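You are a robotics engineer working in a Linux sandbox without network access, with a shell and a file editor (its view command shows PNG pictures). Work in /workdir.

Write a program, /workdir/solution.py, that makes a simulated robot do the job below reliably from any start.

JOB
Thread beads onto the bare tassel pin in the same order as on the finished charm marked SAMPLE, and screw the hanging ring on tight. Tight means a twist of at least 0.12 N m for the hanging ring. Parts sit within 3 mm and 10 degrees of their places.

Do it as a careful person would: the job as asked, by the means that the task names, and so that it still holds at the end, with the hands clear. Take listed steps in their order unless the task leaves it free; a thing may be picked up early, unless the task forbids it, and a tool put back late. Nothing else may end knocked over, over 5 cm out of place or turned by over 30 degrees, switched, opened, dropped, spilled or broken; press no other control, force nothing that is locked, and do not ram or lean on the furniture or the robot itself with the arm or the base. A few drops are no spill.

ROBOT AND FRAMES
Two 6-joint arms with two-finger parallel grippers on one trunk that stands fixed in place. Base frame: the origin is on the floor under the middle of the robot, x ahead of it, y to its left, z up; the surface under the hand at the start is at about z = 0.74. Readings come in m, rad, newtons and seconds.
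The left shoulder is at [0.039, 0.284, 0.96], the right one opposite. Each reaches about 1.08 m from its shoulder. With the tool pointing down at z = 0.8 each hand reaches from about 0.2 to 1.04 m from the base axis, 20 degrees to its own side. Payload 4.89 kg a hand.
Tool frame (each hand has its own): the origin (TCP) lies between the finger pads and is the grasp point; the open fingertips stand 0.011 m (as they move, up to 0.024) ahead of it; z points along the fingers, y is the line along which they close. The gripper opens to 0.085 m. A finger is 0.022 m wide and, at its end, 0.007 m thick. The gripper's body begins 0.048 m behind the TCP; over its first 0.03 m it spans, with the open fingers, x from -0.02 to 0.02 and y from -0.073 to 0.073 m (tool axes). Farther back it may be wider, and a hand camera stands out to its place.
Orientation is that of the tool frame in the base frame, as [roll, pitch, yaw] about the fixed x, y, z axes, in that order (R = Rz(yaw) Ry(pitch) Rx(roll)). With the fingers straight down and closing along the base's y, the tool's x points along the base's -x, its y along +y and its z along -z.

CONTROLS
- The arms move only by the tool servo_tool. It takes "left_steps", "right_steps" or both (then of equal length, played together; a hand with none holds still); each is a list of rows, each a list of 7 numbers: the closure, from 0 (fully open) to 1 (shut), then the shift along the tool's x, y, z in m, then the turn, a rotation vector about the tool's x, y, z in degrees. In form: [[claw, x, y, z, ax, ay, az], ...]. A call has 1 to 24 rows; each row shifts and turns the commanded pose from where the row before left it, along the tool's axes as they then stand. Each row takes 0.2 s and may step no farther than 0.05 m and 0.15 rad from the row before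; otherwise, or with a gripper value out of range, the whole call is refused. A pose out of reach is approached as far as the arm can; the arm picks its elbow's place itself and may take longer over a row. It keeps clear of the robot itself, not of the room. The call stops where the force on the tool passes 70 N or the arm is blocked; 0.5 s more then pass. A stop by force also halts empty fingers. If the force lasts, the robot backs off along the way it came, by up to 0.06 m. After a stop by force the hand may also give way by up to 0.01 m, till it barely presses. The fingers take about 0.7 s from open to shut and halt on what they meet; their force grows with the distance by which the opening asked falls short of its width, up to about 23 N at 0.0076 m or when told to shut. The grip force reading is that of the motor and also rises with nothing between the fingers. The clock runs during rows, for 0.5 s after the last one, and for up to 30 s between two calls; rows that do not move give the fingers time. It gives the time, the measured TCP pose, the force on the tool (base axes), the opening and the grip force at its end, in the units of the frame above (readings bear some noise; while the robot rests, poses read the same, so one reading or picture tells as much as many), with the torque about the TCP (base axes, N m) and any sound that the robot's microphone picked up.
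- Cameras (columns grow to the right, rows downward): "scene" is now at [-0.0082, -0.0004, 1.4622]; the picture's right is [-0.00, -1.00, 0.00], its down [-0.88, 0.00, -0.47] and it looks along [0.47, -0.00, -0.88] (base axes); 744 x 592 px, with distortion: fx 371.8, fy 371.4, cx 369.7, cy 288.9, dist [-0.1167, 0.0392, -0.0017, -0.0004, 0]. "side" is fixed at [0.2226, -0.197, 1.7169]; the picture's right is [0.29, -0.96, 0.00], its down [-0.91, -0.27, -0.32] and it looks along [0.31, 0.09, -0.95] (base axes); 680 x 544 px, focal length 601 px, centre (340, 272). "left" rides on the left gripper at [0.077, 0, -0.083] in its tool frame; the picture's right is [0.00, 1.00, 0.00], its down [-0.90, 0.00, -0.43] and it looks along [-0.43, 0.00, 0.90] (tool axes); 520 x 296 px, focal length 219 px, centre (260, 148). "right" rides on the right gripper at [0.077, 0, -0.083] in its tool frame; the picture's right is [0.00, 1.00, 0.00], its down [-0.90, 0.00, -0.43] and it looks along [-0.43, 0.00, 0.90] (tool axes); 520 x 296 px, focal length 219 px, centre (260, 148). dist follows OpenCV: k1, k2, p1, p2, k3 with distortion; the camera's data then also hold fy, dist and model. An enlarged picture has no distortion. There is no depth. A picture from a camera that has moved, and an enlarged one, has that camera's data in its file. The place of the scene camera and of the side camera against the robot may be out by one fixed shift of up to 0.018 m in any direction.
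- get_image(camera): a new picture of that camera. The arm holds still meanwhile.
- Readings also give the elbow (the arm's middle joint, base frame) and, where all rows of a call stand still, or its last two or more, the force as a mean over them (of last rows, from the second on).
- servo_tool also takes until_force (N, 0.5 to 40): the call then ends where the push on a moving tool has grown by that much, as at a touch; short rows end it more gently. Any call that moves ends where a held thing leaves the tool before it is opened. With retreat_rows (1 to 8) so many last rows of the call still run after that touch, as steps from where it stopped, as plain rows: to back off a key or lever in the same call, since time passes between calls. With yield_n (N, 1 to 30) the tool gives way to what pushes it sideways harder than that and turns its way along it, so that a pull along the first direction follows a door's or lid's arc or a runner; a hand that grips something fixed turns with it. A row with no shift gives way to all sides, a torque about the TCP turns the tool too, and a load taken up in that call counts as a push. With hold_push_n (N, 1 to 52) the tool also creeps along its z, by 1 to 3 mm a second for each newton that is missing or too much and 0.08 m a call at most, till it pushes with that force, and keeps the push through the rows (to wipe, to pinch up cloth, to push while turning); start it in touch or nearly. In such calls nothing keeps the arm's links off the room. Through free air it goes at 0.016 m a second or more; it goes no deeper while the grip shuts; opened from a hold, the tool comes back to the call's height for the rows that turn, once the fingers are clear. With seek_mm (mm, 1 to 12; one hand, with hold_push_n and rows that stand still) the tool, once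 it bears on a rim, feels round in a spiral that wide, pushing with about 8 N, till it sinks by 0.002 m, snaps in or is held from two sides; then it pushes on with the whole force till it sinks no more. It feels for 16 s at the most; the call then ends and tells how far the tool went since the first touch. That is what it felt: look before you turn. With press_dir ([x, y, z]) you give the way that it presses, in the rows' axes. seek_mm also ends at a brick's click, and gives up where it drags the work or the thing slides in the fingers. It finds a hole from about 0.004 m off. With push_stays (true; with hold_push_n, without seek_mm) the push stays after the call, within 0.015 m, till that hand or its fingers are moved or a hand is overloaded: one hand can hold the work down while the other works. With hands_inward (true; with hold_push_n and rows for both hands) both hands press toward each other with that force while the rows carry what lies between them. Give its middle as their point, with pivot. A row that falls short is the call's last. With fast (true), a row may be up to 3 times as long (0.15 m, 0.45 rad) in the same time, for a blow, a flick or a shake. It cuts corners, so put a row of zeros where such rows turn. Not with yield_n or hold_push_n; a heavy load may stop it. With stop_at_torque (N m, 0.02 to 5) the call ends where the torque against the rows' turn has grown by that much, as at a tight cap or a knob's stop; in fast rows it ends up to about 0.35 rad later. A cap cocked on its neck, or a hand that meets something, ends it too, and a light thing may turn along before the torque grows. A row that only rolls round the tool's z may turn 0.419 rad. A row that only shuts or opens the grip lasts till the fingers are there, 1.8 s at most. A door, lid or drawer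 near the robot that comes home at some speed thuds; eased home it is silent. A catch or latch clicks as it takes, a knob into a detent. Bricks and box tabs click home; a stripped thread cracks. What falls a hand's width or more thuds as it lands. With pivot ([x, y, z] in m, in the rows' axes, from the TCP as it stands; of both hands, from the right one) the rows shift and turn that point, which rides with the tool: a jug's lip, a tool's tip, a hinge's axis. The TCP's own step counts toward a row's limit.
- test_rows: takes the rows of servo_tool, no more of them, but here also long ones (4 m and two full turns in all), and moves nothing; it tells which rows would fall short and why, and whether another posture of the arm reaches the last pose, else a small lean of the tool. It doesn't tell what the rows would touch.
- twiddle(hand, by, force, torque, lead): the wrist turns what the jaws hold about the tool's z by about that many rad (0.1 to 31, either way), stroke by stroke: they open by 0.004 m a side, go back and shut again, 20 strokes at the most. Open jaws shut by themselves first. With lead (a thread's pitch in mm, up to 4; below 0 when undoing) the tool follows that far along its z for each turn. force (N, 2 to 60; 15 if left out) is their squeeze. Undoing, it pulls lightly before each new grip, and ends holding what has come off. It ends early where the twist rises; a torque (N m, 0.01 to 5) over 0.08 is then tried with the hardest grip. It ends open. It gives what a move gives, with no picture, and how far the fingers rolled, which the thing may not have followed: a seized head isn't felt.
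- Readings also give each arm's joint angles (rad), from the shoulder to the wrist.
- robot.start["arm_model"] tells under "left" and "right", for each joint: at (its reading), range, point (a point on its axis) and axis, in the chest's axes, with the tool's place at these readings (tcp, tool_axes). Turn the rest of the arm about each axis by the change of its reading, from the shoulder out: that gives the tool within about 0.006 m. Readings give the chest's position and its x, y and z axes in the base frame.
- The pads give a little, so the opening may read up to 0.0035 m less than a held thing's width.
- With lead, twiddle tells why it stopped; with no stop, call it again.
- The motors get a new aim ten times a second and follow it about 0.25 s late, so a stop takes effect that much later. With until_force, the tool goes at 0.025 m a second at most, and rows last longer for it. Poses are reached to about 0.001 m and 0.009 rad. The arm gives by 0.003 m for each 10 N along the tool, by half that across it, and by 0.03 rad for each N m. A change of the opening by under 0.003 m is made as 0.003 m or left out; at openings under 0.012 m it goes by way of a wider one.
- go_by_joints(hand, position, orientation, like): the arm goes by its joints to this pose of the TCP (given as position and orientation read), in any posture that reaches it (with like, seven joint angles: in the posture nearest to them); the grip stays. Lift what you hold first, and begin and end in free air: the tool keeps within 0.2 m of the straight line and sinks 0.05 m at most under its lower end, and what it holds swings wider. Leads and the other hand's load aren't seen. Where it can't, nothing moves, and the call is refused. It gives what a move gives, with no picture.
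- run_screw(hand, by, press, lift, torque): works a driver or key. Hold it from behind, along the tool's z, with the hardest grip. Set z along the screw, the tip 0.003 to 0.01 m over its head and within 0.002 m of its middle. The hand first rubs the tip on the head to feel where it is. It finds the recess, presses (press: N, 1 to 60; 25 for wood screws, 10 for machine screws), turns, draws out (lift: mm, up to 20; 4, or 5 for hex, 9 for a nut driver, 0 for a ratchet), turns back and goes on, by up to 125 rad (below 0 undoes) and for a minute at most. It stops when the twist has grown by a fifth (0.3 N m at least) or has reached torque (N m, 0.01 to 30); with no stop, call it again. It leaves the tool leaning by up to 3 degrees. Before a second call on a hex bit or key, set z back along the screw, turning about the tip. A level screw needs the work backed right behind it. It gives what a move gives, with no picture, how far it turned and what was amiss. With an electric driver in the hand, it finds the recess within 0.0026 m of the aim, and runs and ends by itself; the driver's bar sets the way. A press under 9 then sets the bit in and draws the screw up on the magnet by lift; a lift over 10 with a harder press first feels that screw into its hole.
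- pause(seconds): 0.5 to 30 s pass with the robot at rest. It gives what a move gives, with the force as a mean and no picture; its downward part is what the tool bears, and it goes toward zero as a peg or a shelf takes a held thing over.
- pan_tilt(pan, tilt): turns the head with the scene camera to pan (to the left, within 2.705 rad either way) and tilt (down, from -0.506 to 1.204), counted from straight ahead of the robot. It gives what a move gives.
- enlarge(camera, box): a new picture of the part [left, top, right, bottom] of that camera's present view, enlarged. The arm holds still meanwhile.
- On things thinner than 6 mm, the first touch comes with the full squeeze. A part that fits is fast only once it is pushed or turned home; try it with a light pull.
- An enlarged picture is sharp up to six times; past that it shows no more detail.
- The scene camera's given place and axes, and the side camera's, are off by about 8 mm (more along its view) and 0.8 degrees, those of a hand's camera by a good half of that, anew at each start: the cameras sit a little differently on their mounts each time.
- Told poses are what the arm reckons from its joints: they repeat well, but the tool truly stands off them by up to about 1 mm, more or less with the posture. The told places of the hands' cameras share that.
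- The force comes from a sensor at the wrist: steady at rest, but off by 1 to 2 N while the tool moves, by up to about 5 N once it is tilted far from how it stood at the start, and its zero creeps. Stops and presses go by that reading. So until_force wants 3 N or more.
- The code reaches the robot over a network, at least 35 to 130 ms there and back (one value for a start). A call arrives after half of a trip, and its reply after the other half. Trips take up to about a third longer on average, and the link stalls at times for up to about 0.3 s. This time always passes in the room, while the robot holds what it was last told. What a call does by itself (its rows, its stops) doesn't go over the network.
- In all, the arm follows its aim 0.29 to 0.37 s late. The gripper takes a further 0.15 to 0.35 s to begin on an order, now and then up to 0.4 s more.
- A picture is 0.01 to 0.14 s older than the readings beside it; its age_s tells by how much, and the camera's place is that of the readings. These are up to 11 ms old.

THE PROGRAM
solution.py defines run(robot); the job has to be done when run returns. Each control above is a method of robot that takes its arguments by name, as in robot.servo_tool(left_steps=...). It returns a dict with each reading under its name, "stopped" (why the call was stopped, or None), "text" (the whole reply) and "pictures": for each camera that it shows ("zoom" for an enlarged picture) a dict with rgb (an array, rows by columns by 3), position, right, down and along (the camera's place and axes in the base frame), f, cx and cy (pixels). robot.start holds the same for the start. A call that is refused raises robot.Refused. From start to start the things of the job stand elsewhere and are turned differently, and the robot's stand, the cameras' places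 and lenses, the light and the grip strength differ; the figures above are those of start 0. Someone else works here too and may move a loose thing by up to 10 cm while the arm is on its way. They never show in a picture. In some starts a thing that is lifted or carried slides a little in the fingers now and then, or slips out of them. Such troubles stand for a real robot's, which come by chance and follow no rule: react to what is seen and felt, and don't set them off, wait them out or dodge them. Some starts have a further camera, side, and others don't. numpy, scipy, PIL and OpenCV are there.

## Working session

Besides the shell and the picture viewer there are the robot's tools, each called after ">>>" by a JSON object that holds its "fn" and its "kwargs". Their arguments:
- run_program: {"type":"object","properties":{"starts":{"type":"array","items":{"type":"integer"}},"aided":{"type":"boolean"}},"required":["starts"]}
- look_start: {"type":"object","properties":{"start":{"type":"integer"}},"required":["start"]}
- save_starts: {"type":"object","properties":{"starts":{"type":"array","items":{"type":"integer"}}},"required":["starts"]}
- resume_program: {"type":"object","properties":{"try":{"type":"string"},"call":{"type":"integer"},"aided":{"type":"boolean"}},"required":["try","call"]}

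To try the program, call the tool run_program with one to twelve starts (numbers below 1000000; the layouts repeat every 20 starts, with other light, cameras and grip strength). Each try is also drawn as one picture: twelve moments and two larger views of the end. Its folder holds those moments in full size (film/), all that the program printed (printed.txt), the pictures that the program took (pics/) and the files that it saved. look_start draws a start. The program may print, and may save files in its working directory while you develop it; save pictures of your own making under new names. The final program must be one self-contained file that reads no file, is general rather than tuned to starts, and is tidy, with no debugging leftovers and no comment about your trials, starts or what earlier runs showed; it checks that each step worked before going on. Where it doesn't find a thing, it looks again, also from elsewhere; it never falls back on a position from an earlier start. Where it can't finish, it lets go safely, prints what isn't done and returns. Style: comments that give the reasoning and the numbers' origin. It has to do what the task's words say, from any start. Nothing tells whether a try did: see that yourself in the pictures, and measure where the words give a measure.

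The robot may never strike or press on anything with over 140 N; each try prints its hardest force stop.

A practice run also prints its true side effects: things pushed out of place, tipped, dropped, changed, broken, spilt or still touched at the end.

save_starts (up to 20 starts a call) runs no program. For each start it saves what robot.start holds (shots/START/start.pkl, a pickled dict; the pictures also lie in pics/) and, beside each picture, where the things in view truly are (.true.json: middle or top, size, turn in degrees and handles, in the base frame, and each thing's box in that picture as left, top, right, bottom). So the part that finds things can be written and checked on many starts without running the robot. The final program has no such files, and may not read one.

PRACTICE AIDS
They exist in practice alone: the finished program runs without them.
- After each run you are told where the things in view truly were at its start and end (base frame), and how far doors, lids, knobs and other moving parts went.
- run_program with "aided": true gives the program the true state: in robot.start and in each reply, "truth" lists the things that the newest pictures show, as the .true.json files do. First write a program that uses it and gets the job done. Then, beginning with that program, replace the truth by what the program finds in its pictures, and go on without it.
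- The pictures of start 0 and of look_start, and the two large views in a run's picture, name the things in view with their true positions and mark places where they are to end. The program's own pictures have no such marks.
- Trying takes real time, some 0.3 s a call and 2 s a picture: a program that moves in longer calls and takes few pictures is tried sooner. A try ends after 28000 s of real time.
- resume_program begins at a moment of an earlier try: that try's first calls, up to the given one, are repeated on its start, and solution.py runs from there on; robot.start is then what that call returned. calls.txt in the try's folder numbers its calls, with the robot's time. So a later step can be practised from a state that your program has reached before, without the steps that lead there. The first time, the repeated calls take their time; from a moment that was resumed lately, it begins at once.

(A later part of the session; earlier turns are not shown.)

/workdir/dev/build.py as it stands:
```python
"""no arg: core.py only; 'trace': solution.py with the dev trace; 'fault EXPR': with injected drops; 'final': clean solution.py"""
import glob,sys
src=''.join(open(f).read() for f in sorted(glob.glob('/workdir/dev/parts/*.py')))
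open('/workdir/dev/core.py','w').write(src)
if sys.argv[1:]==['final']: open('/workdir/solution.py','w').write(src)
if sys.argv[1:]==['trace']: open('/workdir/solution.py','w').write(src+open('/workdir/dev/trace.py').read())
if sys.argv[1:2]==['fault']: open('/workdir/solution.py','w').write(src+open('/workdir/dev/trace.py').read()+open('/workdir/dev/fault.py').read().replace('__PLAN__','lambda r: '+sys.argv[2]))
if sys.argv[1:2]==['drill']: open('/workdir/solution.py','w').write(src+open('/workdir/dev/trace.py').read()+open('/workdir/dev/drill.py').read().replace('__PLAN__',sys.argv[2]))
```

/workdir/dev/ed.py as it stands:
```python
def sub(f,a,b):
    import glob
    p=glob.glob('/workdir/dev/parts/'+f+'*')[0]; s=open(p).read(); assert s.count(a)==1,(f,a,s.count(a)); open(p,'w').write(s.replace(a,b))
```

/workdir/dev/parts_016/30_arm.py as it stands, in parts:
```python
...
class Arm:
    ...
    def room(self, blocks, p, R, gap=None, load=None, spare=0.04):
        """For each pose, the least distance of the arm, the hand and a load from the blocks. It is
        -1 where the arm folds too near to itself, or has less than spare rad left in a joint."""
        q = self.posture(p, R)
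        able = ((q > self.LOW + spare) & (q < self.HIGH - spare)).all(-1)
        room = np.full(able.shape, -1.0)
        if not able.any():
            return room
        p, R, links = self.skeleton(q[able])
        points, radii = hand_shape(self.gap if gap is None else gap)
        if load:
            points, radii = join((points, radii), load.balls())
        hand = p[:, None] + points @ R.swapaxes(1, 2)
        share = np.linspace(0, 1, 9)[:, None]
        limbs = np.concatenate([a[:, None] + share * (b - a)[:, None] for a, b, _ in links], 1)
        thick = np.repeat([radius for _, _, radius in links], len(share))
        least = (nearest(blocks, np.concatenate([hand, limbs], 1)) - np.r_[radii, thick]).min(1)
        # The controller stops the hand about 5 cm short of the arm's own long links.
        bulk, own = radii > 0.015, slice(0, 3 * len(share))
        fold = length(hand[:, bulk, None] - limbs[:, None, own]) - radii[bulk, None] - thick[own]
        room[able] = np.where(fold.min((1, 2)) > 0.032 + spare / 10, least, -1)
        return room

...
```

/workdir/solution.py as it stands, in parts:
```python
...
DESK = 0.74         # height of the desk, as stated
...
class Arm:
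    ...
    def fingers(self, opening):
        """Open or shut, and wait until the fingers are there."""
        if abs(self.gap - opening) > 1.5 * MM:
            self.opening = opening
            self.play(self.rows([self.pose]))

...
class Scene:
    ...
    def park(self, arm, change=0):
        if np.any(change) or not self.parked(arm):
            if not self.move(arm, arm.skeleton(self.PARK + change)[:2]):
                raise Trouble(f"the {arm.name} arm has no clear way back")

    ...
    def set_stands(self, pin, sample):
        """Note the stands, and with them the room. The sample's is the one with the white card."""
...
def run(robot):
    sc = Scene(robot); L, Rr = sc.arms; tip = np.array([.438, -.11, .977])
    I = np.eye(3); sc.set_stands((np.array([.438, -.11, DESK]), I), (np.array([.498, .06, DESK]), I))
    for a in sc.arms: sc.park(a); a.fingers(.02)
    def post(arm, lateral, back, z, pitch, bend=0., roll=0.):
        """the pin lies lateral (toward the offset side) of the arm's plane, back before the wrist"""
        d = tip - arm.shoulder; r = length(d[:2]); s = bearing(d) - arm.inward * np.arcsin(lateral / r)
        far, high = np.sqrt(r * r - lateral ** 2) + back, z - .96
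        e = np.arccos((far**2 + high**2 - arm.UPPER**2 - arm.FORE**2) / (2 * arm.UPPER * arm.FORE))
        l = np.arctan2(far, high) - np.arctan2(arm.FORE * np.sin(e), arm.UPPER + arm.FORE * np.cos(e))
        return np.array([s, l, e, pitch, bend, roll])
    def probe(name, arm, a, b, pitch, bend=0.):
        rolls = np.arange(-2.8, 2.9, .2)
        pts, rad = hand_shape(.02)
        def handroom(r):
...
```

```bash
cd /workdir; cat dev/parts/70_job*
```

```text
# ---------------------------------------------------------------- the job

HOVER = 0.028       # a bead this far over the tip doesn't hide it from the camera
SEAT = 3.4 * MM     # the ring comes to rest on the thread this far below the tip
PITCH = 1 * MM      # of the thread
TILT = 18 * DEG     # from this tilt the ring rights itself; by its centre of mass it topples from 37
TIGHT = 0.2         # N m aimed at: well over the 0.12 asked for, and the sensor's noise is 0.01


class Job:
    def __init__(self, robot):
        self.scene = Scene(robot)
        self.mishaps = Trouble, robot.Refused
        self.order = None       # the sample's beads from the bottom up
        self.count = 0          # how many of them are on the pin
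        self.tip = None         # the pin's tip; the pin is loose in its socket, so it wanders
        self.loop = None        # the yaw of the ring's flat side, once the ring is on the pin
        self.sunk = 0           # how far it has been screwed down
        self.tight = False
        self.failed = []        # grips that did not work
        self.misses = 0         # how often in a row no grip was found or got

    # ------------------------------------------------------------ the whole

    def do(self):
        """Look round, then take one step after another. After a mishap the hands are emptied
        and the job goes on from wherever it then stands."""
        views = self.scene.explore()
        self.study_pin()
        self.study_sample()
        self.scene.find_board(views)
        tries = Counter()
        while self.undone():
            tries[len(self.undone())] += 1
            if max(tries.values()) > 15:
                raise Hopeless("fifteen tries at one step have failed")
            try:
                self.let_go()
                if self.count < len(self.order):
                    self.thread_bead()
                elif self.loop is None:
                    self.seat_ring()
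                else:
                    self.screw()
            except Hopeless:
                raise
            except self.mishaps as mishap:
                print(f"Trying again: {mishap}.")

    def undone(self):
        if self.order is None:
            return ["reading the sample", "threading the beads", "screwing on the ring"]
        return ([f"threading the {kind.name} bead" for kind in self.order[self.count:]]
                + ["putting the ring on"] * (self.loop is None) + ["screwing the ring tight"] * (not self.tight))

    # ------------------------------------------------------------ the stands

    def study_pin(self):
        scene = self.scene
        for arm in scene.fronts(scene.pin):
            pose = scene.refit(arm, scene.pin)
            if pose:
                self.tip, score = find_tip(arm.close_up(pose[0] + TIP * Z), pose[0] + TIP * Z, TIP - FOOT, 0.006)
                if score > 0.5:
                    return scene.set_stands(pose, scene.sample)
        raise Trouble("the bare pin was not found on its stand")

    def readings(self, stand):
        """The beads on a stand, as read from one side after another, with its pose as seen."""
        for arm in self.scene.fronts(stand):
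            pose = self.scene.refit(arm, stand)
            if pose:
                yield read_stack(arm.view(pose[0] + 0.18 * Z, 2.5), pose[0] + FOOT * Z), pose

    def study_sample(self):
        """Read the order. It is believed when two sides agree and the beads fill the pin."""
        earlier = []
        for stack, pose in self.readings(self.scene.sample):
            if stack in earlier and FOOT + sum(kind.height for kind in stack) > TIP - 0.012:
                self.order = stack
                print("The sample, from the bottom:", ", ".join(kind.name for kind in stack))
                return self.scene.set_stands(self.scene.pin, pose)
            earlier.append(stack)
        raise Trouble("the sample could not be read")

    def recount(self):
        """Read the pin from the side. A reading that differs from the count needs a second one."""
        earlier = [self.order[:self.count]]
        for stack, _ in self.readings(self.scene.pin):
            if stack in earlier and stack == self.order[:len(stack)]:
                return self.set_count(len(stack))
            earlier.append(stack)
        raise Hopeless("the beads on the pin do not match the sample")

    @property
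    def top(self):
        """The height on which the next bead comes to rest."""
        return DESK + FOOT + sum(kind.height for kind in self.order[:self.count])

    def set_count(self, count):
        """Note how many beads are on the pin, and shape that obstacle to suit."""
        self.count, foot = count, np.r_[self.tip[:2], DESK + FOOT]
        charm = [Block.rod(foot, self.tip, 2 * MM)]
        for kind in self.order[:count]:
            charm.append(Block(foot, np.eye(3), (-kind.width / 2, -kind.width / 2, 0),
                               (kind.width / 2, kind.width / 2, kind.height)))
            foot = foot + kind.height * Z
        if self.loop is not None:
            charm += Thing(RING, self.tip + (RING.height / 2 - SEAT) * Z, np.eye(3)).blocks()
        self.scene.charms[1:] = charm

    # ------------------------------------------------------------ picking up

    def pin_turns(self, arm, held, opening):
        """The orientations in which an arm can put a held thing on the pin, the best first."""
        R, scene = uprights(held), self.scene
        if abs(held.R[1, 2]) > 0.18 or self.tip[2] - SEAT - overhang(held, R[0], opening) < self.top:
            return []   # it sits askew between the pads, or they would meet the beads too soon
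        p = self.tip + held.kind.height / 2 * Z - R @ held.t
        blocks = scene.walls + scene.stands + scene.charms[:1]
        room = np.min([arm.room(blocks, p + rise * Z, R, opening) for rise in (-0.01, HOVER)], 0)
        if held.kind is RING:   # it may have to be turned back by two steps
            room = np.min([np.roll(room, steps) for steps in range(3)], 0)
        cost = arm.travel(p, R) + np.maximum(0.04 - room, 0) / 0.01
        return [R[i] for i in np.argsort(cost) if room[i] > 0.01]

    def plans(self, things, arms, like=None):
        """Grips on one of some things, the best first. Where room is short, a finer search with
        narrower fingers follows. Last come grips that don't lead to the pin; they serve to move
        the thing to a better place."""
        detours, counts = [], {}

        def ways_on(grip):
            held = in_hand(grip.thing, grip.p, grip.R)
            if grip.thing.fallen:   # its way leads over standing it up; at the desk the hand can lean by 50 degrees
                R = uprights(held, TILT)[0]
                return 8 * (-R[2, 2] > np.cos(50 * DEG) and overhang(held, R, grip.widths[0]) < 0)
            key = grip.arm, *held.t.round(3), *held.R[:, 2].round(2)    # many grips hold it alike
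            if key not in counts:
                counts[key] = len(self.pin_turns(grip.arm, held, grip.opening))
            return counts[key]

        def cost(grip):
            """With few ways onto the pin, a slight slide in the fingers would leave none."""
            return grip.cost + 0.6 * max(8 - ways_on(grip), 0) + 2 * sum(map(grip.like, self.failed))

        for step, spread in ((15, 12 * MM), (5, 7 * MM)):
            options = sorted((grip for thing in things for arm in arms for grip in grips(self.scene, arm, thing, step, spread)
                              if like is None or grip.like(like)), key=cost)
            yield from filter(ways_on, options)
            detours += [replace(grip, detour=True) for grip in options if not ways_on(grip)]
        yield from detours

    def reach_for(self, kind):
        """Bring an open hand just before a thing of a kind, and settle the grip by a close look.
        The thing may have been moved meanwhile, and so may its neighbours."""
        scene = self.scene
        if self.misses >= 2:
            self.misses = 0
            self.nudge(scene.find(kind)[0])
        things = scene.find(kind)
        for _ in range(3):
            for plan in islice(self.plans(things, scene.arms), 30):
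                plan.arm.fingers(plan.opening)
                if scene.go(plan.arm, plan.before()):
                    break
            else:
                self.misses += 1
                scene.revisit(things[0].middle)
                raise Trouble(f"no grip reaches the {kind.name} where it lay")
            place = plan.thing.middle
            scene.scan(plan.arm, place, 1)
            seen = scene.examine(plan.arm, place)
            if not seen or seen.kind is not kind:
                self.failed.append(plan)    # so that the next look comes from another side
                scene.doubt(place)
                raise Trouble(f"the {kind.name} was not seen where it had been")
            things = [seen]
            grip = next(self.plans(things, [plan.arm], plan), None)
            if grip and (plan.detour or not grip.detour):
                return grip
        raise Trouble(f"no steady grip was found for the {kind.name}")

    def nudge(self, thing):
        """Slide a thing that is hard to grip to a freer place, with the shut fingers."""
        options = [push for arm in self.scene.arms for push in pushes(self.scene, arm, thing)]
        for _, arm, (p, R), shift in sorted(options, key=lambda push: push[0])[:150:5]:
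            arm.fingers(0)
            if self.scene.go(arm, (p + APPROACH * Z, R)):
                if not arm.straight(p, step=0.003, until_force=TOUCH):
                    arm.straight(p + shift, step=0.002, until_force=TOUCH)
                    arm.straight(arm.p - shift / 4, step=0.003)     # or the rising tips might lift it
                arm.straight(arm.p + APPROACH * Z, step=0.01)
                return self.scene.revisit(thing.middle)

    def pick_up(self, kind):
        """Lift a thing of a kind, and give the arm that holds it."""
        grip = self.reach_for(kind)
        arm = grip.arm
        arm.fingers(grip.opening)
        arm.straight(*grip.before())
        if not arm.straight(*grip.before(0.008), step=0.005, until_force=TOUCH):
            arm.straight(*grip.before(0), step=0.002, until_force=TOUCH)
        there = length(arm.p - grip.p) < 0.0025
        if there:
            if grip.hold < 0.0035:      # every millimetre counts, so the tips go right down to the ground
                arm.straight(arm.p - 0.002 * Z, step=0.001, until_force=TOUCH)
            arm.fingers(0)
            arm.held, arm.grip = in_hand(grip.thing, *arm.pose), grip
        # The pads give, so the gap reads up to 3.5 mm less than the width.
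        held = there and grip.widths[0] - 4 * MM < arm.gap < grip.widths[1] + 2 * MM
        if not (held and (grip.thing.fallen or self.inspect(arm, np.cross(arm.R[:, 1], Z)))):
            self.failed.append(grip)
            self.misses += 1
            arm.held = None
            arm.fingers(grip.opening)
            arm.straight(*grip.before(), step=0.01)
            raise Trouble(f"the fingers {'got no proper hold of' if there else 'touched something before'} the {kind.name}")
        self.misses = 0
        self.scene.things.remove(grip.thing)
        arm.straight(*grip.before(), step=0.008)
        return arm

    @staticmethod
    def inspect(arm, way):
        """See where the held thing sits in the fingers, given the way in which it may have slid.
        Tells whether it was made out; true fits match 0.5 or better."""
        view = arm.view(arm.p + arm.R @ arm.held.middle, 2 if arm.held.kind is RING else 3)
        held, score = find_held(view.within(*arm.pose), arm.held, arm.gap, way @ arm.R)
        if score > 0.4:
            arm.held = held
        return score > 0.4

    # ------------------------------------------------------------ putting down

    def let_go(self):
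        """Empty the hands after a mishap. What slipped out over the pin may have fallen onto it."""
        for arm in self.scene.arms:
            if not arm.held:
                continue
            held, at_pin = arm.held, length((arm.p + arm.R @ arm.held.t - self.tip)[:2]) < 0.012
            arm.fingers(0)
            if arm.gap < (6 if at_pin else 2) * MM:     # they have shut on the pin or on nothing
                arm.held = None
                arm.fingers(arm.grip.opening)
                self.scene.doubt(arm.p)
            if at_pin:
                self.lift_off(arm, self.entered(arm, held))
            if arm.held:
                self.failed.append(arm.grip)
                self.set_down(arm)
            elif at_pin and held.kind is RING:
                self.loop = bearing(arm.R @ held.R[:, 1])    # the fingers will feel whether it is there
                self.set_count(self.count)
            elif at_pin:
                self.recount()

    def set_down(self, arm):
        """Put the held thing on free desk before the pin: so that it comes to stand, or else as it was
        found, but with its top to the front, from where a leaning hand can take it."""
        scene, held, opening = self.scene, arm.held, arm.grip.opening
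        free = nearest(scene.obstacles() + scene.ground[1:], scene.cells)
        cost = length(scene.cells - scene.pin[0] + 0.12 * scene.pin[1][:, 0]) + 10 * np.maximum(0.05 - free, 0)
        for R in (uprights(held), uprights(held, TILT), all_round(arm.grip.R)):
            height = 2 * MM - (held.kind.cloud @ (R[0] @ held.R)[2]).min()
            for place in scene.cells[np.argsort(cost)[:300:8]]:
                p = np.r_[place[:2], DESK + height] - R @ held.t
                able = (arm.room(scene.obstacles(), p, R, opening, held) > 0.015) & (arm.room(scene.ground, p, R) > 0)
                best = np.argmin(np.where(able, arm.travel(p, R) + 3 * R @ held.R[:, 2] @ scene.pin[1][:, 0], np.inf))
                if not able[best] or not scene.go(arm, (p[best] + 0.07 * Z, R[best])):
                    continue
                scene.scan(arm, place, 1)
                if arm.room(scene.obstacles(), p, R, opening, held)[best] > 0.015:
                    arm.straight(p[best] - 0.008 * Z, step=0.002, until_force=TOUCH)
                    scene.things.append(Thing(held.kind, arm.p + arm.R @ held.t, arm.R @ held.R))
                    arm.held = None
                    arm.fingers(opening)
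                    return arm.straight(arm.p + APPROACH * Z, step=0.01)
        raise Hopeless(f"there is no place to put down the {held.kind.name}")

    # ------------------------------------------------------------ threading

    def sight_pin(self, arm, attempt):
        """Carry the held thing over the pin, or as far beside it as it takes to see the tip at a
        slant. The same camera then measures both, so that its own errors cancel. Each attempt
        comes from another side. Tells whether the tip was seen."""
        shifts = lattice(0.01, 0.08 * X, 0.08 * Y)
        shifts = shifts[np.argsort(length(shifts))]
        turns = self.pin_turns(arm, arm.held, arm.grip.opening)[::3]
        for R in turns[attempt:] + turns[:attempt]:
            p = self.tip + (HOVER + arm.held.kind.height / 2) * Z + shifts - R @ arm.held.t
            good = arm.sees((self.tip - p) @ R) & (unit(p + R @ CAMERA[0] - self.tip)[:, 2] < np.cos(20 * DEG))
            if good.any() and self.scene.go(arm, (p[good.argmax()], R)):
                tip, score = find_tip(arm.view(self.tip, 5), self.tip, self.tip[2] - self.top, 0.006)
                if score > 0.4:
                    self.tip = tip
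                    self.set_count(self.count)
                    return True
        return False

    def over_tip(self, arm, height):
        """The pose that holds the thing upright with its underside at a height over the tip."""
        R = swing(arm.R @ arm.held.R[:, 2], Z) @ arm.R
        return self.tip + (height + arm.held.kind.height / 2) * Z - R @ arm.held.t, R

    def line_up(self, arm):
        """Hold the thing over the tip. It may slide in the fingers at any time, so the last word
        goes to a picture taken there. Tells whether that agreed with what was thought."""
        for _ in range(4):
            before = arm.held
            if not self.scene.move(arm, self.over_tip(arm, 0.014)) or not self.inspect(arm, Z):
                return False
            if length(arm.held.t - before.t) < 1 * MM and arm.held.R[:, 2] @ before.R[:, 2] > np.cos(4 * DEG):
                return True
        return False

    def entered(self, arm, held):
        """How far a held thing's underside is below the tip."""
        return self.tip[2] - (arm.p + arm.R @ held.t)[2] + held.kind.height / 2

    @staticmethod
    def lift_off(arm, entered):
        """Rise clear of the tip. If the ring has caught the thread, it would take the pin along,
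        so it is turned back first."""
        if arm.held and arm.held.kind is RING and entered > -0.006:
            back, middle = turn(30 * DEG * Z), arm.p + arm.R @ arm.held.t
            arm.straight(middle + back @ (arm.p - middle), back @ arm.R)
        arm.straight(arm.p + max(HOVER + entered, 0) * Z, step=0.01)

    def put_on(self, arm, enough):
        """Lower the held thing by 8 mm over the tip, or till it meets something. If that comes
        before it has gone on far enough, lift it and measure afresh."""
        for attempt in range(4):
            if not (self.sight_pin(arm, attempt) and self.line_up(arm)):
                continue
            arm.straight(*self.over_tip(arm, -0.008), step=0.0015, until_force=TOUCH)
            entered = self.entered(arm, arm.held)
            if entered > enough:
                return
            # The picture told the ray on which the thing lies. On a steep ray the touch tells
            # where; on a flat one, places ever farther to either side are tried.
            ray = unit(arm.held.t - arm.mount[0])
            slope = arm.R[2] @ ray
            along = np.clip(entered, -0.006, 0.006) / slope if slope < -0.5 else (-1) ** attempt * (attempt + 1) * 2 * MM
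            self.lift_off(arm, entered)
            arm.held.t = arm.held.t + along * ray
        raise Trouble(f"the {arm.held.kind.name} could not be put over the tip as it was held")

    def release(self, arm):
        """Leave the held thing on the pin, and rise clear of it."""
        above = arm.p + (0.035 + self.entered(arm, arm.held)) * Z
        arm.held = None
        arm.fingers(arm.grip.opening)
        arm.straight(above, step=0.015)

    def thread_bead(self):
        """Put on the next bead, and lead it down as far as the hand can go before letting it slide."""
        scene, kind, before = self.scene, self.order[self.count], self.count
        arm = self.pick_up(kind)
        self.put_on(arm, 0.005)
        down = arm.p - np.outer(np.arange(0, self.tip[2] - self.top - self.entered(arm, arm.held) - MM, MM), Z)
        turns = np.broadcast_to(arm.R, (len(down), 3, 3))
        room = np.min([arm.room(scene.obstacles(), down, turns, gap) for gap in (arm.gap, arm.grip.opening)], 0)
        clear = np.r_[room[1:] > 1.5 * MM, False].argmin()
        if clear:
            arm.straight(down[clear], step=0.005, until_force=TOUCH)
        self.release(arm)

        place = np.r_[self.tip[:2], self.top + kind.height / 2]
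        seen = identify(arm.close_up(place), place, self.top, [kind])
        self.set_count(before + 1)
        if not seen or length(seen.t - place) > 0.004:
            self.recount()
        if self.count <= before:
            scene.doubt(self.tip)
            raise Trouble(f"the {kind.name} did not stay on the pin")

    # ------------------------------------------------------------ the ring

    def seat_ring(self):
        """Check the beads once more, and set the ring on the tip, where it stays by itself. A fallen
        ring is first stood up, since its hole has only 1.5 mm to spare and needs the sure grip on the cap."""
        self.recount()
        if self.count < len(self.order):
            return
        arm = self.pick_up(RING)
        if arm.grip.thing.fallen:
            return self.set_down(arm)
        self.put_on(arm, SEAT / 2)
        self.loop = bearing(arm.R @ arm.held.R[:, 1])
        self.release(arm)
        self.set_count(self.count)

    def screw(self):
        """Turn the ring home by half turns. It is held by the flat of its loop, as its cap would
        slip at 0.12 N m; the fingertips reach 7 mm below the loop's middle."""
        opening, thread = RING.SPAN + 12 * MM, self.tip[2] - SEAT - self.top
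        hub = self.tip + (RING.height / 2 - SEAT + RING.RISE - 7 * MM + fingertip(2 * RING.WIRE)) * Z
        arm, start = self.screw_start(hub, opening)

        def roll():
            """The hand's clockwise turn from the start, from -45 to 315 degrees."""
            return (bearing(start[:, 1]) - bearing(arm.R[:, 1]) + np.pi / 4) % (2 * np.pi) - np.pi / 4

        def spin(goal, place, **options):
            """Turn the hand about the vertical to a roll, on its way to a place."""
            share = np.linspace(0, 1, 60)[:, None]
            path = arm.p + share * (place - arm.p), turn(share * (roll() - goal) * Z) @ arm.R
            return arm.follow(path, spin=0.135, **options)

        def twist(goal, **options):
            """Turn the ring and follow its thread. The hand's place is not corrected while it
            holds what is fixed, as that would build up a push."""
            before = roll()
            stopped = spin(goal, arm.p - (goal - before) / (2 * np.pi) * PITCH * Z, **options)
            self.loop = bearing(arm.R[:, 1])
            self.sunk += (roll() - before) / (2 * np.pi) * PITCH
            return stopped

        spin((bearing(start[:, 1]) - self.loop) % np.pi, arm.p)
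        try:
            if arm.straight(hub - min(self.sunk, thread) * Z, step=0.004, until_force=TOUCH):
                raise Trouble("the fingers touched something before the ring's loop")
            while True:
                zero = arm.torque[2]
                arm.fingers(0)
                if arm.gap < RING.WIRE:
                    self.loop, self.sunk = None, 0
                    self.scene.doubt(self.tip)
                    raise Trouble("the ring is not on the pin")
                # The stop comes late, so it is set low and the rest is done by small steps.
                if twist(max(np.pi, roll() + 5 * DEG), stop_at_torque=0.06):
                    while roll() < 215 * DEG and arm.torque[2] - zero < TIGHT:
                        twist(roll() + 3 * DEG)
                if arm.torque[2] - zero >= TIGHT or self.sunk > 2 * thread:
                    break
                arm.fingers(opening)
                spin(roll() - np.pi, hub - min(self.sunk, thread) * Z)
            print(f"The ring took {self.sunk / PITCH:.1f} turns, and a twist of {arm.torque[2] - zero:.2f} N m.")
            if not 0.6 * thread < self.sunk < 2 * thread:
                raise Hopeless("the ring has not come down tight on the beads")
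            self.tight = True
        finally:
            arm.fingers(opening)
            arm.straight(arm.p + APPROACH * Z, step=0.01)

    def screw_start(self, hub, opening):
        """Bring a hand over the ring, pointing down and free to turn on by 225 degrees. Gives the
        arm and its orientation."""
        scene, R = self.scene, all_round(turn(np.pi * Y))
        for arm in sorted(scene.arms, key=scene.parked):
            blocks = scene.walls + scene.stands + scene.charms[:1]
            room = np.min([arm.room(blocks, np.tile(hub + rise * Z, (len(R), 1)), R, opening) for rise in (0, APPROACH)], 0)
            room = np.min([np.roll(room, -steps) for steps in range(16)], 0)
            for best in np.argsort(arm.travel(hub, R) - 100 * np.minimum(room, 0.03)):
                if room[best] > 0.005:
                    arm.fingers(opening)
                    if scene.go(arm, (hub + APPROACH * Z, R[best])):
                        return arm, R[best]
        raise Trouble("neither hand can turn the ring")


def run(robot):
    job = Job(robot)
    for step in (job.do, job.let_go, *(partial(job.scene.park, arm) for arm in job.scene.arms)):
        try:
            step()
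        except job.mishaps as mishap:
            print(f"Stopped: {mishap}.")
    print("Not done: " + "; ".join(job.undone()) + "." if job.undone() else "Done.")
```

```bash
cd /workdir; python - <<'E'
s=open('solution.py').read()
old="""    I = np.eye(3); sc.set_stands((np.array([.438, -.11, DESK]), I), (np.array([.498, .06, DESK]), I))
    for a in sc.arms: sc.park(a); a.fingers(.02)
"""
new="""    I = np.eye(3)
    for a in sc.arms: sc.park(a)
    for a in sc.arms: a.fingers(.02)
    sc.set_stands((np.array([.438, -.11, DESK]), I), (np.array([.498, .06, DESK]), I))
"""
assert old in s
open('solution.py','w').write(s.replace(old,new))
E
grep -h -i "pin\|sample" shots/0/*scene*.true.json 2>/dev/null | head; ls shots/0 | head; ls runs | tail -5
```

```text
pics
start.pkl
034_start179
035_start170
036_start1
037_start0
038_start0
```

>>> {"fn": "run_program", "kwargs": {"starts": [0], "aided": true}}

```text
start 0: the program ran to its end; ended at 328 s after 325 calls; force stops 0; side effects: none; picture: runs/039_start0/film.png
truly, at the start (base frame, m): gold spacer bead middle [0.332, 0.024, 0.744], turned 106.0 degrees; red barrel bead middle [0.232, -0.222, 0.749], turned 159.0 degrees; long amber bead middle [0.344, -0.104, 0.755], turned -123.0 degrees; black disc bead middle [0.294, -0.096, 0.744], turned 155.0 degrees; rose quartz bead middle [0.243, -0.102, 0.75], turned -45.0 degrees; white disc bead middle [0.557, -0.137, 0.744], turned -44.0 degrees; green jade bead middle [0.432, 0.132, 0.747], turned -100.0 degrees; gold spacer bead middle [0.49, -0.181, 0.744], turned -105.0 degrees; hanging ring middle [0.322, -0.162, 0.757], turned 96.0 degrees; finished charm middle [0.498, 0.06, 0.885], turned -90.0 degrees; tassel pin middle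 [0.438, -0.11, 0.871], turned -90.0 degrees; purple amethyst bead middle [0.396, -0.365, 0.756], turned 90.0 degrees; bead board middle [0.398, -0.305, 0.743], turned -90.0 degrees; rubber band tin middle [0.473, 0.29, 0.761], turned -93.0 degrees; blue barrel bead middle [0.334, -0.302, 0.755], turned 90.0 degrees; paper clip box middle [0.378, 0.29, 0.76], turned -86.0 degrees
truly, at the end (base frame, m): gold spacer bead middle [0.332, 0.024, 0.744], turned 106.0 degrees; red barrel bead middle [0.232, -0.222, 0.749], turned 159.0 degrees; long amber bead middle [0.344, -0.104, 0.755], turned -123.0 degrees; black disc bead middle [0.294, -0.096, 0.744], turned 155.0 degrees; rose quartz bead middle [0.243, -0.102, 0.75], turned -45.0 degrees; white disc bead middle [0.557, -0.137, 0.744], turned -44.0 degrees; green jade bead middle [0.432, 0.132, 0.747], turned -100.0 degrees; gold spacer bead middle [0.49, -0.181, 0.744], turned -105.0 degrees; hanging ring middle [0.322, -0.162, 0.757], turned 96.0 degrees; finished charm middle [0.498, 0.06, 0.885], turned -90.0 degrees; tassel pin middle [0.438, -0.11, 0.871], turned -90.0 degrees; rubber band tin middle [0.473, 0.29, 0.761], turned -93.0 degrees; paper clip box middle [0.378, 0.29, 0.76], turned -86.0 degrees; bead board middle [0.398, -0.305, 0.743], turned -90.0 degrees; staple box middle [0.283, 0.29, 0.759], turned -95.0 degrees; memo block middle [0.473, 0.425, 0.762], turned -88.0 degrees
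fore side 0.06 no way
fore side 0.13 no way
fore top 0.04 handroom 0.078 axis dist [np.float64(57.6), np.float64(59.3), np.float64(145.4)] ['left forearm leant on something, up to 7 N'] 0.6 [ 0. -0. -1.]
fore top 0.1 handroom 0.06 axis dist [np.float64(34.3), np.float64(101.0), np.float64(168.5)] [] 1.0 [-1. -0.  0.]
fore top 0.15 handroom 0.045 axis dist [np.float64(37.0), np.float64(151.3), np.float64(202.0)] ['left forearm leant on something, up to 4 N'] 0.56 [0. 0. 0.]
wrist top 0.085 0 handroom 0.0 axis dist [np.float64(92.0), np.float64(37.2), np.float64(61.3)] ['right forearm leant on something, up to 22 N'] 0.55 [-0. -0.  0.]
wrist top 0.11 0 handroom 0.012 axis dist [np.float64(116.3), np.float64(39.5), np.float64(46.0)] ['right forearm leant on something, up to 18 N'] 0.53 [0. 0. 0.]
wrist top 0.134 0 handroom 0.013 axis dist [np.float64(140.0), np.float64(41.7), np.float64(41.7)] ['right forearm leant on something, up to 7 N'] 0.49 [ 0. -0. -0.]
wrist top 0.16 0 handroom 0.012 axis dist [np.float64(160.2), np.float64(26.2), np.float64(26.2)] [] 1.0 [-1. -1. -0.]
wrist top 0.085 0.03 handroom 0.007 axis dist [np.float64(92.9), np.float64(40.4), np.float64(63.7)] ['right forearm leant on something, up to 15 N'] 0.67 [-0.  1.  1.]
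wrist top 0.11 0.03 no way
wrist top 0.134 0.03 no way
wrist top 0.134 0.05 no way
wrist top 0.16 0.03 no way
```

```bash
cd /workdir; diff dev/parts_ctx8/30_arm.py dev/parts/30_arm.py; cat dev/t_plan.py; cat /tmp/p1.py; cat dev/trace.py
```

```text
114,116c114,117
<         links = [(self.shoulder + offset, joint + offset, 0.065), (joint + offset, joint, 0.065),
<                  (joint, wrist, 0.043), (wrist - 0.15 * offset, wrist + offset, 0.043),
<                  (wrist + offset, centre, 0.043), (centre - 0.02 * z, centre + 0.07 * z, 0.045)]
---
>         # The radii are measured by touch, where a link can reach the desk or a wall, and else generous.
>         links = [(self.shoulder + offset, joint + offset, 0.08), (joint + offset, joint, 0.08),
>                  (joint, wrist, 0.07), (wrist, wrist + offset, 0.05),
>                  (wrist + offset, centre, 0.045), (centre - 0.02 * z, centre + 0.07 * z, 0.045)]
142c143
<         # The controller stops the hand about 5 cm short of the arm's own long links.
---
>         # The controller stops the hand about 1 cm short of the arm's own long links.
145c146
<         room[able] = np.where(fold.min((1, 2)) > 0.034 + spare / 10, least, -1)
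---
>         room[able] = np.where(fold.min((1, 2)) > 0.007 + spare / 10, least, -1)
"""plan check with truth: t_plan.py [starts]"""
import sys; sys.path.insert(0,'/workdir/dev')
from rec import *; from common import load, truth
import time
BY={k.name:k for k in KINDS+[RING]}
class Fake:
    Refused=KeyError
    def __init__(s,st): s.start=st
def world(s):
    st=load(s); T=truth(s); job=Job(Fake(st)); sc=job.scene
    pin,sm=true_frames(T); sc.set_stands(pin,sm); job.tip=pin[0]+TIP*Z
    job.order=[BY[n] for n in ('gold spacer','red barrel','long amber','black disc','rose quartz','white disc','green jade','gold spacer')]
    extra={3:([0,0,0],0),12:([0,0,0],0)}
    for t in T:
        name=t['name'].replace(' bead','')
        if 'board' in t['name']:
            sc.board=np.r_[t['centre'][:2],DESK],turn(t['yaw']*DEG*Z); sc.ground.append(Block(*sc.board,*BOARD+[(-MM,-MM,0),(MM,MM,0)]))
        if name in BY:
            R=turn(t['yaw']*DEG*Z)@turn(t['tilt']*DEG*X); c=np.array(t['centre'])
            if name=='hanging ring': c=c-R[:,2]*.0112
            if t['tilt']<1: c[2]=(DESK+.006 if t['foot_top_z'][0]>.743 else DESK)+BY[name].height/2
            sc.things.append(Thing(BY[name],c,R))
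    if sc.board is None and s%20 in (3,12):
        sc.board=np.r_[{3:(1.005,.161),12:(.922,.137)}[s%20],DESK],pin[1]; sc.ground.append(Block(*sc.board,*BOARD+[(-MM,-MM,0),(MM,MM,0)]))
    for a in sc.arms: a.p,a.R=a.skeleton(sc.PARK)[:2]
    job.set_count(0); return job,T
if __name__=='__main__':
  for s in map(int,sys.argv[1:] or range(20)):
    job,T=world(s); sc=job.scene; row=f'{s:2d} '; t0=time.time()
    for k,kind in enumerate(job.order+[RING]):
        job.set_count(k); got=None
        for i,g in enumerate(islice(job.plans([t for t in sc.things if t.kind is kind],sc.arms),30)):
            arm=g.arm; arm.gap=g.opening
            if arm.route(sc.ground+sc.obstacles()+sc.other(arm).blocks(),g.before()): got=1; break
        if not got: row+=f'| {kind.name[:3]} NONE{np.round([t for t in sc.things if t.kind is kind][0].t[:2],2).tolist()} '; continue
        row+=f"| {kind.name[:3]} {arm.name[0]}{np.degrees(np.arccos(-g.R[2,2])):.0f}"+('U' if g.way[2]==1 and g.R[2,2]>-.999 else '')+('F' if g.opening-g.widths[1]<.01 else '')+('' if job.pin_turns(arm,in_hand(g.thing,g.p,g.R),g.opening) else ' DETOUR')+(f' #{i}' if i else '')+' '
        sc.things.remove(g.thing)
    print(row,f'{time.time()-t0:.0f}s',flush=True)
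import sys; sys.path.insert(0,'/workdir/dev')
from t_plan import *
import core
for s in (3,12):
    job,T=world(s); sc=job.scene; job.set_count(3)
    th=[t for t in sc.things if t.kind.name=='black disc'][0]
    sc.things=[t for t in sc.things if t.kind.name not in('red barrel','long amber')]
    print(s,th.t,'board',sc.board[0], 'floor',sc.floor(th.t))
    G=list(job.plans([th],sc.arms)); print(len(G))
    for g in G[:6]:
        arm=g.arm; arm.gap=g.opening
        print(arm.name,round(g.cost,1),g.detour,arm.posture(g.p,g.R).round(2),arm.route(sc.ground+sc.obstacles()+sc.other(arm).blocks(),g.before()) is not None)
    arm=sc.arms[0]
    off,pitch=grid(np.arange(0,360,5),np.arange(-60,61,10/3)*DEG)
    p,R,hold=placings(th.t,.023,.03,off*DEG,pitch,sc.ground)
    q=arm.posture(p,R); ok=((q>arm.LOW+.04)&(q<arm.HIGH-.04)).all(-1); print('placings',len(p),'reach',ok.sum())
    p,R=p[ok],R[ok]; room=arm.room(sc.obstacles(),p,R,.03)
    for i in np.argsort(-room)[:5]:
        L=arm.skeleton(arm.posture(p[i],R[i]))[2]
        print(room[i].round(4),arm.posture(p[i],R[i]).round(2),[round((nearest(sc.obstacles(),np.linspace(a,b,30)).min()-r)*1000) for a,b,r in L])


# ================================================================ DEV TRACE
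import pickle, time
np.set_printoptions(precision=1, suppress=True, linewidth=200)
LOG = []; STATE = {}; SEEN = set()
def _mm(v): return np.round(np.asarray(v) * 1000, 1).tolist()
def _true(kind, near):
    T = [t for t in STATE.get('truth') or [] if t['name'].startswith(kind)]
    return min(T, key=lambda t: length(np.array(t['centre']) - near)) if T else None
def _err(thing, t=None, R=None):
    t = thing.t if t is None else t; R = thing.R if R is None else R
    T = _true(thing.kind.name, t)
    s = f"tilt {np.degrees(np.arccos(min(1, abs(R[2, 2])))):.0f}"
    if not T: return s
    c = t + R[:, 2] * (0.0112 if thing.kind is RING else 0)
    return s + f"/{T.get('tilt')} err {_mm(c - T['centre'])}"
def say(*a):
    LOG.append(dict(tag='say', text=' '.join(map(str, a)), n=STATE['n']))
    open('trace.txt', 'a').write(f"[{STATE['n']} t={STATE.get('time', 0):.0f}] " + ' '.join(map(str, a)) + '\n')
class Spy:
    def __init__(self, robot): self._r = robot; self.start = robot.start; self.Refused = robot.Refused
    def __getattr__(self, name):
        def call(**kw):
            r = getattr(self._r, name)(**kw); STATE['n'] += 1
            if r.get('truth'): STATE['truth'] = r['truth']
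            if 'time_s' in r: STATE['time'] = r['time_s']
            if r.get('stopped'): say('STOP', r['stopped'][:110])
            for l in r['text'].splitlines():
                if 'sound' in l.lower() or 'heard' in l.lower(): say('SOUND', l[:120])
                elif 'hardest' in l: STATE['hardest'] = l
                elif 'leant' in l: say('LEANT', l[:120]); print('LEANT', STATE['n'], l[:80])
                elif name != 'test_rows' and l.split(':')[0] not in SEEN: SEEN.add(l.split(':')[0]); say('LINE', name, l[:160])
            return r
        return call
def wrap(owner, name, after):
    f = getattr(owner, name) if not isinstance(owner, dict) else owner[name]
    def g(*a, **k):
        try: r = f(*a, **k)
        except Trouble as e:
            if not getattr(e, 'said', 0): say('TROUBLE in', name, repr(e)); e.said = 1
            raise
        after(r, *a, **k); return r
    owner.__setitem__(name, g) if isinstance(owner, dict) else setattr(owner, name, g)
def _view(v, arm, point, zoom):
    LOG.append(dict(tag='view', n=STATE['n'], rgb=cv2.imencode('.png', v.rgb)[1].ravel(), f=v.f, cx=v.centre[0] + .5, cy=v.centre[1] + .5, eye=v.eye, axes=v.axes,
                    hand=arm.name, p=arm.p, R=arm.R, gap=arm.gap, point=point, truth=STATE.get('truth')))
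def _drawn(tag, kind, t, R, score, **kw): LOG.append(dict(tag=tag, n=STATE['n'], kind=kind, t=t, R=R, score=score, **kw))
wrap(Arm, 'view', _view)
wrap(Arm, 'calibrate', lambda r, a: say('calibrate', a.name, r, _mm(a.mount[0] - CAMERA[0])))
wrap(Arm, 'able', lambda r, a, p: r or say('UNABLE', a.name, a.posture(p[0][-1], p[1][-1]).round(2).tolist()))
wrap(Arm, 'route', lambda r, a, b, g: r or say('NO ROUTE', a.name, _mm(a.p), _mm(g[0])))
G = globals()
wrap(G, 'identify', lambda r, v, p, fl, k=None: (say('identify', r and r.kind.name, _mm(p), r and _err(r)), r and _drawn('thing', r.kind.name, r.t, r.R, 0)))
wrap(G, 'settle', lambda r, v, o, *a: say('settle', o.__name__, _mm(r[0]), round(r[2], 2)))
wrap(G, 'find_tip', lambda r, v, g, b, w: (say('tip', _mm(r[0]), 'moved', _mm(r[0] - g)[:2], round(r[1], 2), (_true('tassel pin', g) or {}).get('tilt')), _drawn('tip', None, r[0], np.eye(3), r[1], bare=b)))
wrap(G, 'find_held', lambda r, v, h, g, w: (say('held', h.kind.name, _mm(r[0].t), 'moved', _mm(r[0].t - h.t), 'turned', Rotation.from_matrix(r[0].R @ h.R.T).as_rotvec(degrees=True), round(r[1], 2)), _drawn('held', h.kind.name, r[0].t, r[0].R, r[1], t0=h.t, R0=h.R, way=w)))
wrap(G, 'read_stack', lambda r, v, f: say('stack', [k.name[:5] for k in r]))
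wrap(Job, 'inspect', lambda r, a, w: STATE.get('truth') and say('   inspect', r, _err(a.held, a.p + a.R @ a.held.t, a.R @ a.held.R))); Job.inspect = staticmethod(Job.inspect)
wrap(Job, 'reach_for', lambda r, j, k: say('== grip', k.name, r.arm.name, 'lean', round(np.degrees(np.arccos(-r.R[2, 2]))), 'way', round(r.way[2], 2), 'open', _mm(r.opening - r.widths[1]), _mm(in_hand(r.thing, r.p, r.R).t), r.arm.posture(r.p, r.R).round(1).tolist()))
wrap(Job, 'entered', lambda r, j, a, h: say('entered', _mm(r), 'F', a.force))
wrap(Job, 'set_down', lambda r, j, a: say('set down', _mm(a.p)))
wrap(Job, 'line_up', lambda r, j, a: r or say('NOT LINED UP'))
wrap(Job, 'sight_pin', lambda r, j, a, k: r or say('PIN NOT SIGHTED'))
wrap(Arm, 'fingers', lambda r, a, o: say('fingers', _mm(o), _mm(a.gap), 'z', _mm(a.p[2]), 'F', a.force, 'Tz', round(a.torque[2], 2)))
for _n in ('thread_bead', 'pick_up', 'screw', 'seat_ring', 'let_go', 'put_on'): wrap(Job, _n, lambda *a: None)
wrap(Arm, 'follow', lambda r, a, p, **k: k.get('spin') == 0.135 and say('   twist', r, 'z', _mm(a.p[2]), 'F', a.force, 'Tz', round(a.torque[2], 2), (_true('hanging', a.p) or {}).get('foot_top_z')))
_run = run
def run(robot):
    STATE.update(n=0, truth=robot.start.get('truth')); LOG.clear(); t0 = time.time()
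    try: _run(Spy(robot))
    finally:
        pickle.dump(LOG, open('log.pkl', 'wb')); print('calls', STATE['n'], 'pics', sum(q['tag'] == 'view' for q in LOG), 'real', round(time.time() - t0), 'sim', round(STATE.get('time', 0)), STATE.get('hardest', ''))
```

```bash
cd /workdir; python - <<'E'
import sys; sys.path.insert(0,'dev')
from ed import sub
sub('30', """        # The radii are measured by touch, where a link can reach the desk or a wall, and else generous.
        links = [(self.shoulder + offset, joint + offset, 0.08), (joint + offset, joint, 0.08),
                 (joint, wrist, 0.07), (wrist, wrist + offset, 0.05),
                 (wrist + offset, centre, 0.045), (centre - 0.02 * z, centre + 0.07 * z, 0.045)]
""", """        # The radii are measured ones, rounded up. The forearm ends in a bulky motor housing.
        links = [(self.shoulder + offset, joint + offset, 0.07), (joint + offset, joint, 0.07),
                 (joint, wrist, 0.045), (wrist, wrist, 0.07), (wrist, wrist + offset, 0.043),
                 (wrist + offset, centre, 0.043), (centre - 0.02 * z, centre + 0.07 * z, 0.045)]
""")
sub('30', "stops the hand about 1 cm short", "stops the hand about 3 cm short")
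sub('30', "fold.min((1, 2)) > 0.007 + spare / 10", "fold.min((1, 2)) > 0.032 + spare / 10")
E
python dev/build.py; cd dev; timeout 500 python /tmp/p1.py
```

```text
3 [1.034  0.236  0.7505] board [1.005 0.161 0.74 ] floor 0.746
11
left 4.9 False [-0.03  1.39  0.35  0.34 -0.08  0.22] True
left 5.0 False [-0.03  1.39  0.35  0.34 -0.08 -2.93] True
left 5.0 False [-0.06  1.41  0.33  0.35  0.02 -0.05] True
left 4.8 False [-0.06  1.42  0.3   0.35  0.05 -0.14] True
left 4.9 False [-0.03  1.39  0.35  0.34 -0.08  0.22] True
left 5.0 False [-0.03  1.39  0.35  0.34 -0.08 -2.93] True
placings 2376 reach 396
0.0036 [-0.06  1.41  0.33  0.35  0.02 -0.05] [80, 167, 24, 17, 4, 32, 108]
0.0036 [-0.03  1.39  0.35  0.34 -0.08 -2.93] [80, 171, 7, 33, 4, 19, 102]
0.0036 [-0.03  1.39  0.35  0.34 -0.08  0.22] [80, 171, 7, 33, 4, 19, 102]
0.0036 [-0.06  1.42  0.3   0.35  0.05 -0.14] [80, 162, 22, 13, 5, 37, 111]
0.0036 [-0.04  1.39  0.35  0.35 -0.05  0.13] [80, 171, 13, 28, 4, 23, 103]
12 [0.952  0.331  0.7445] board [0.922 0.137 0.74 ] floor 0.74
10
left 3.7 False [-0.04  1.37  0.32 -0.05  0.35  1.43] True
left 3.7 False [-0.04  1.37  0.32 -0.05  0.35 -1.71] True
left 3.8 False [-0.03  1.34  0.37 -0.03  0.29  1.45] True
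left 3.8 False [-0.03  1.34  0.37 -0.03  0.29 -1.69] True
left 4.9 False [-0.01  1.29  0.47 -0.    0.23  1.56] True
left 4.9 False [-0.01  1.29  0.47 -0.    0.23 -1.58] True
placings 2376 reach 1359
0.0036 [-0.04  1.37  0.32 -0.05  0.35  1.43] [80, 182, 17, 30, 9, 28, 88]
0.0036 [-0.04  1.37  0.32 -0.05  0.35 -1.71] [80, 182, 17, 30, 9, 28, 88]
0.0036 [-0.02  1.38  0.28 -0.06  0.28  1.36] [80, 177, 6, 44, 15, 25, 92]
0.0036 [-0.03  1.34  0.37 -0.03  0.29  1.45] [80, 190, 8, 40, 9, 20, 88]
0.0036 [-0.03  1.34  0.37 -0.03  0.29 -1.69] [80, 190, 8, 40, 9, 20, 88]
```

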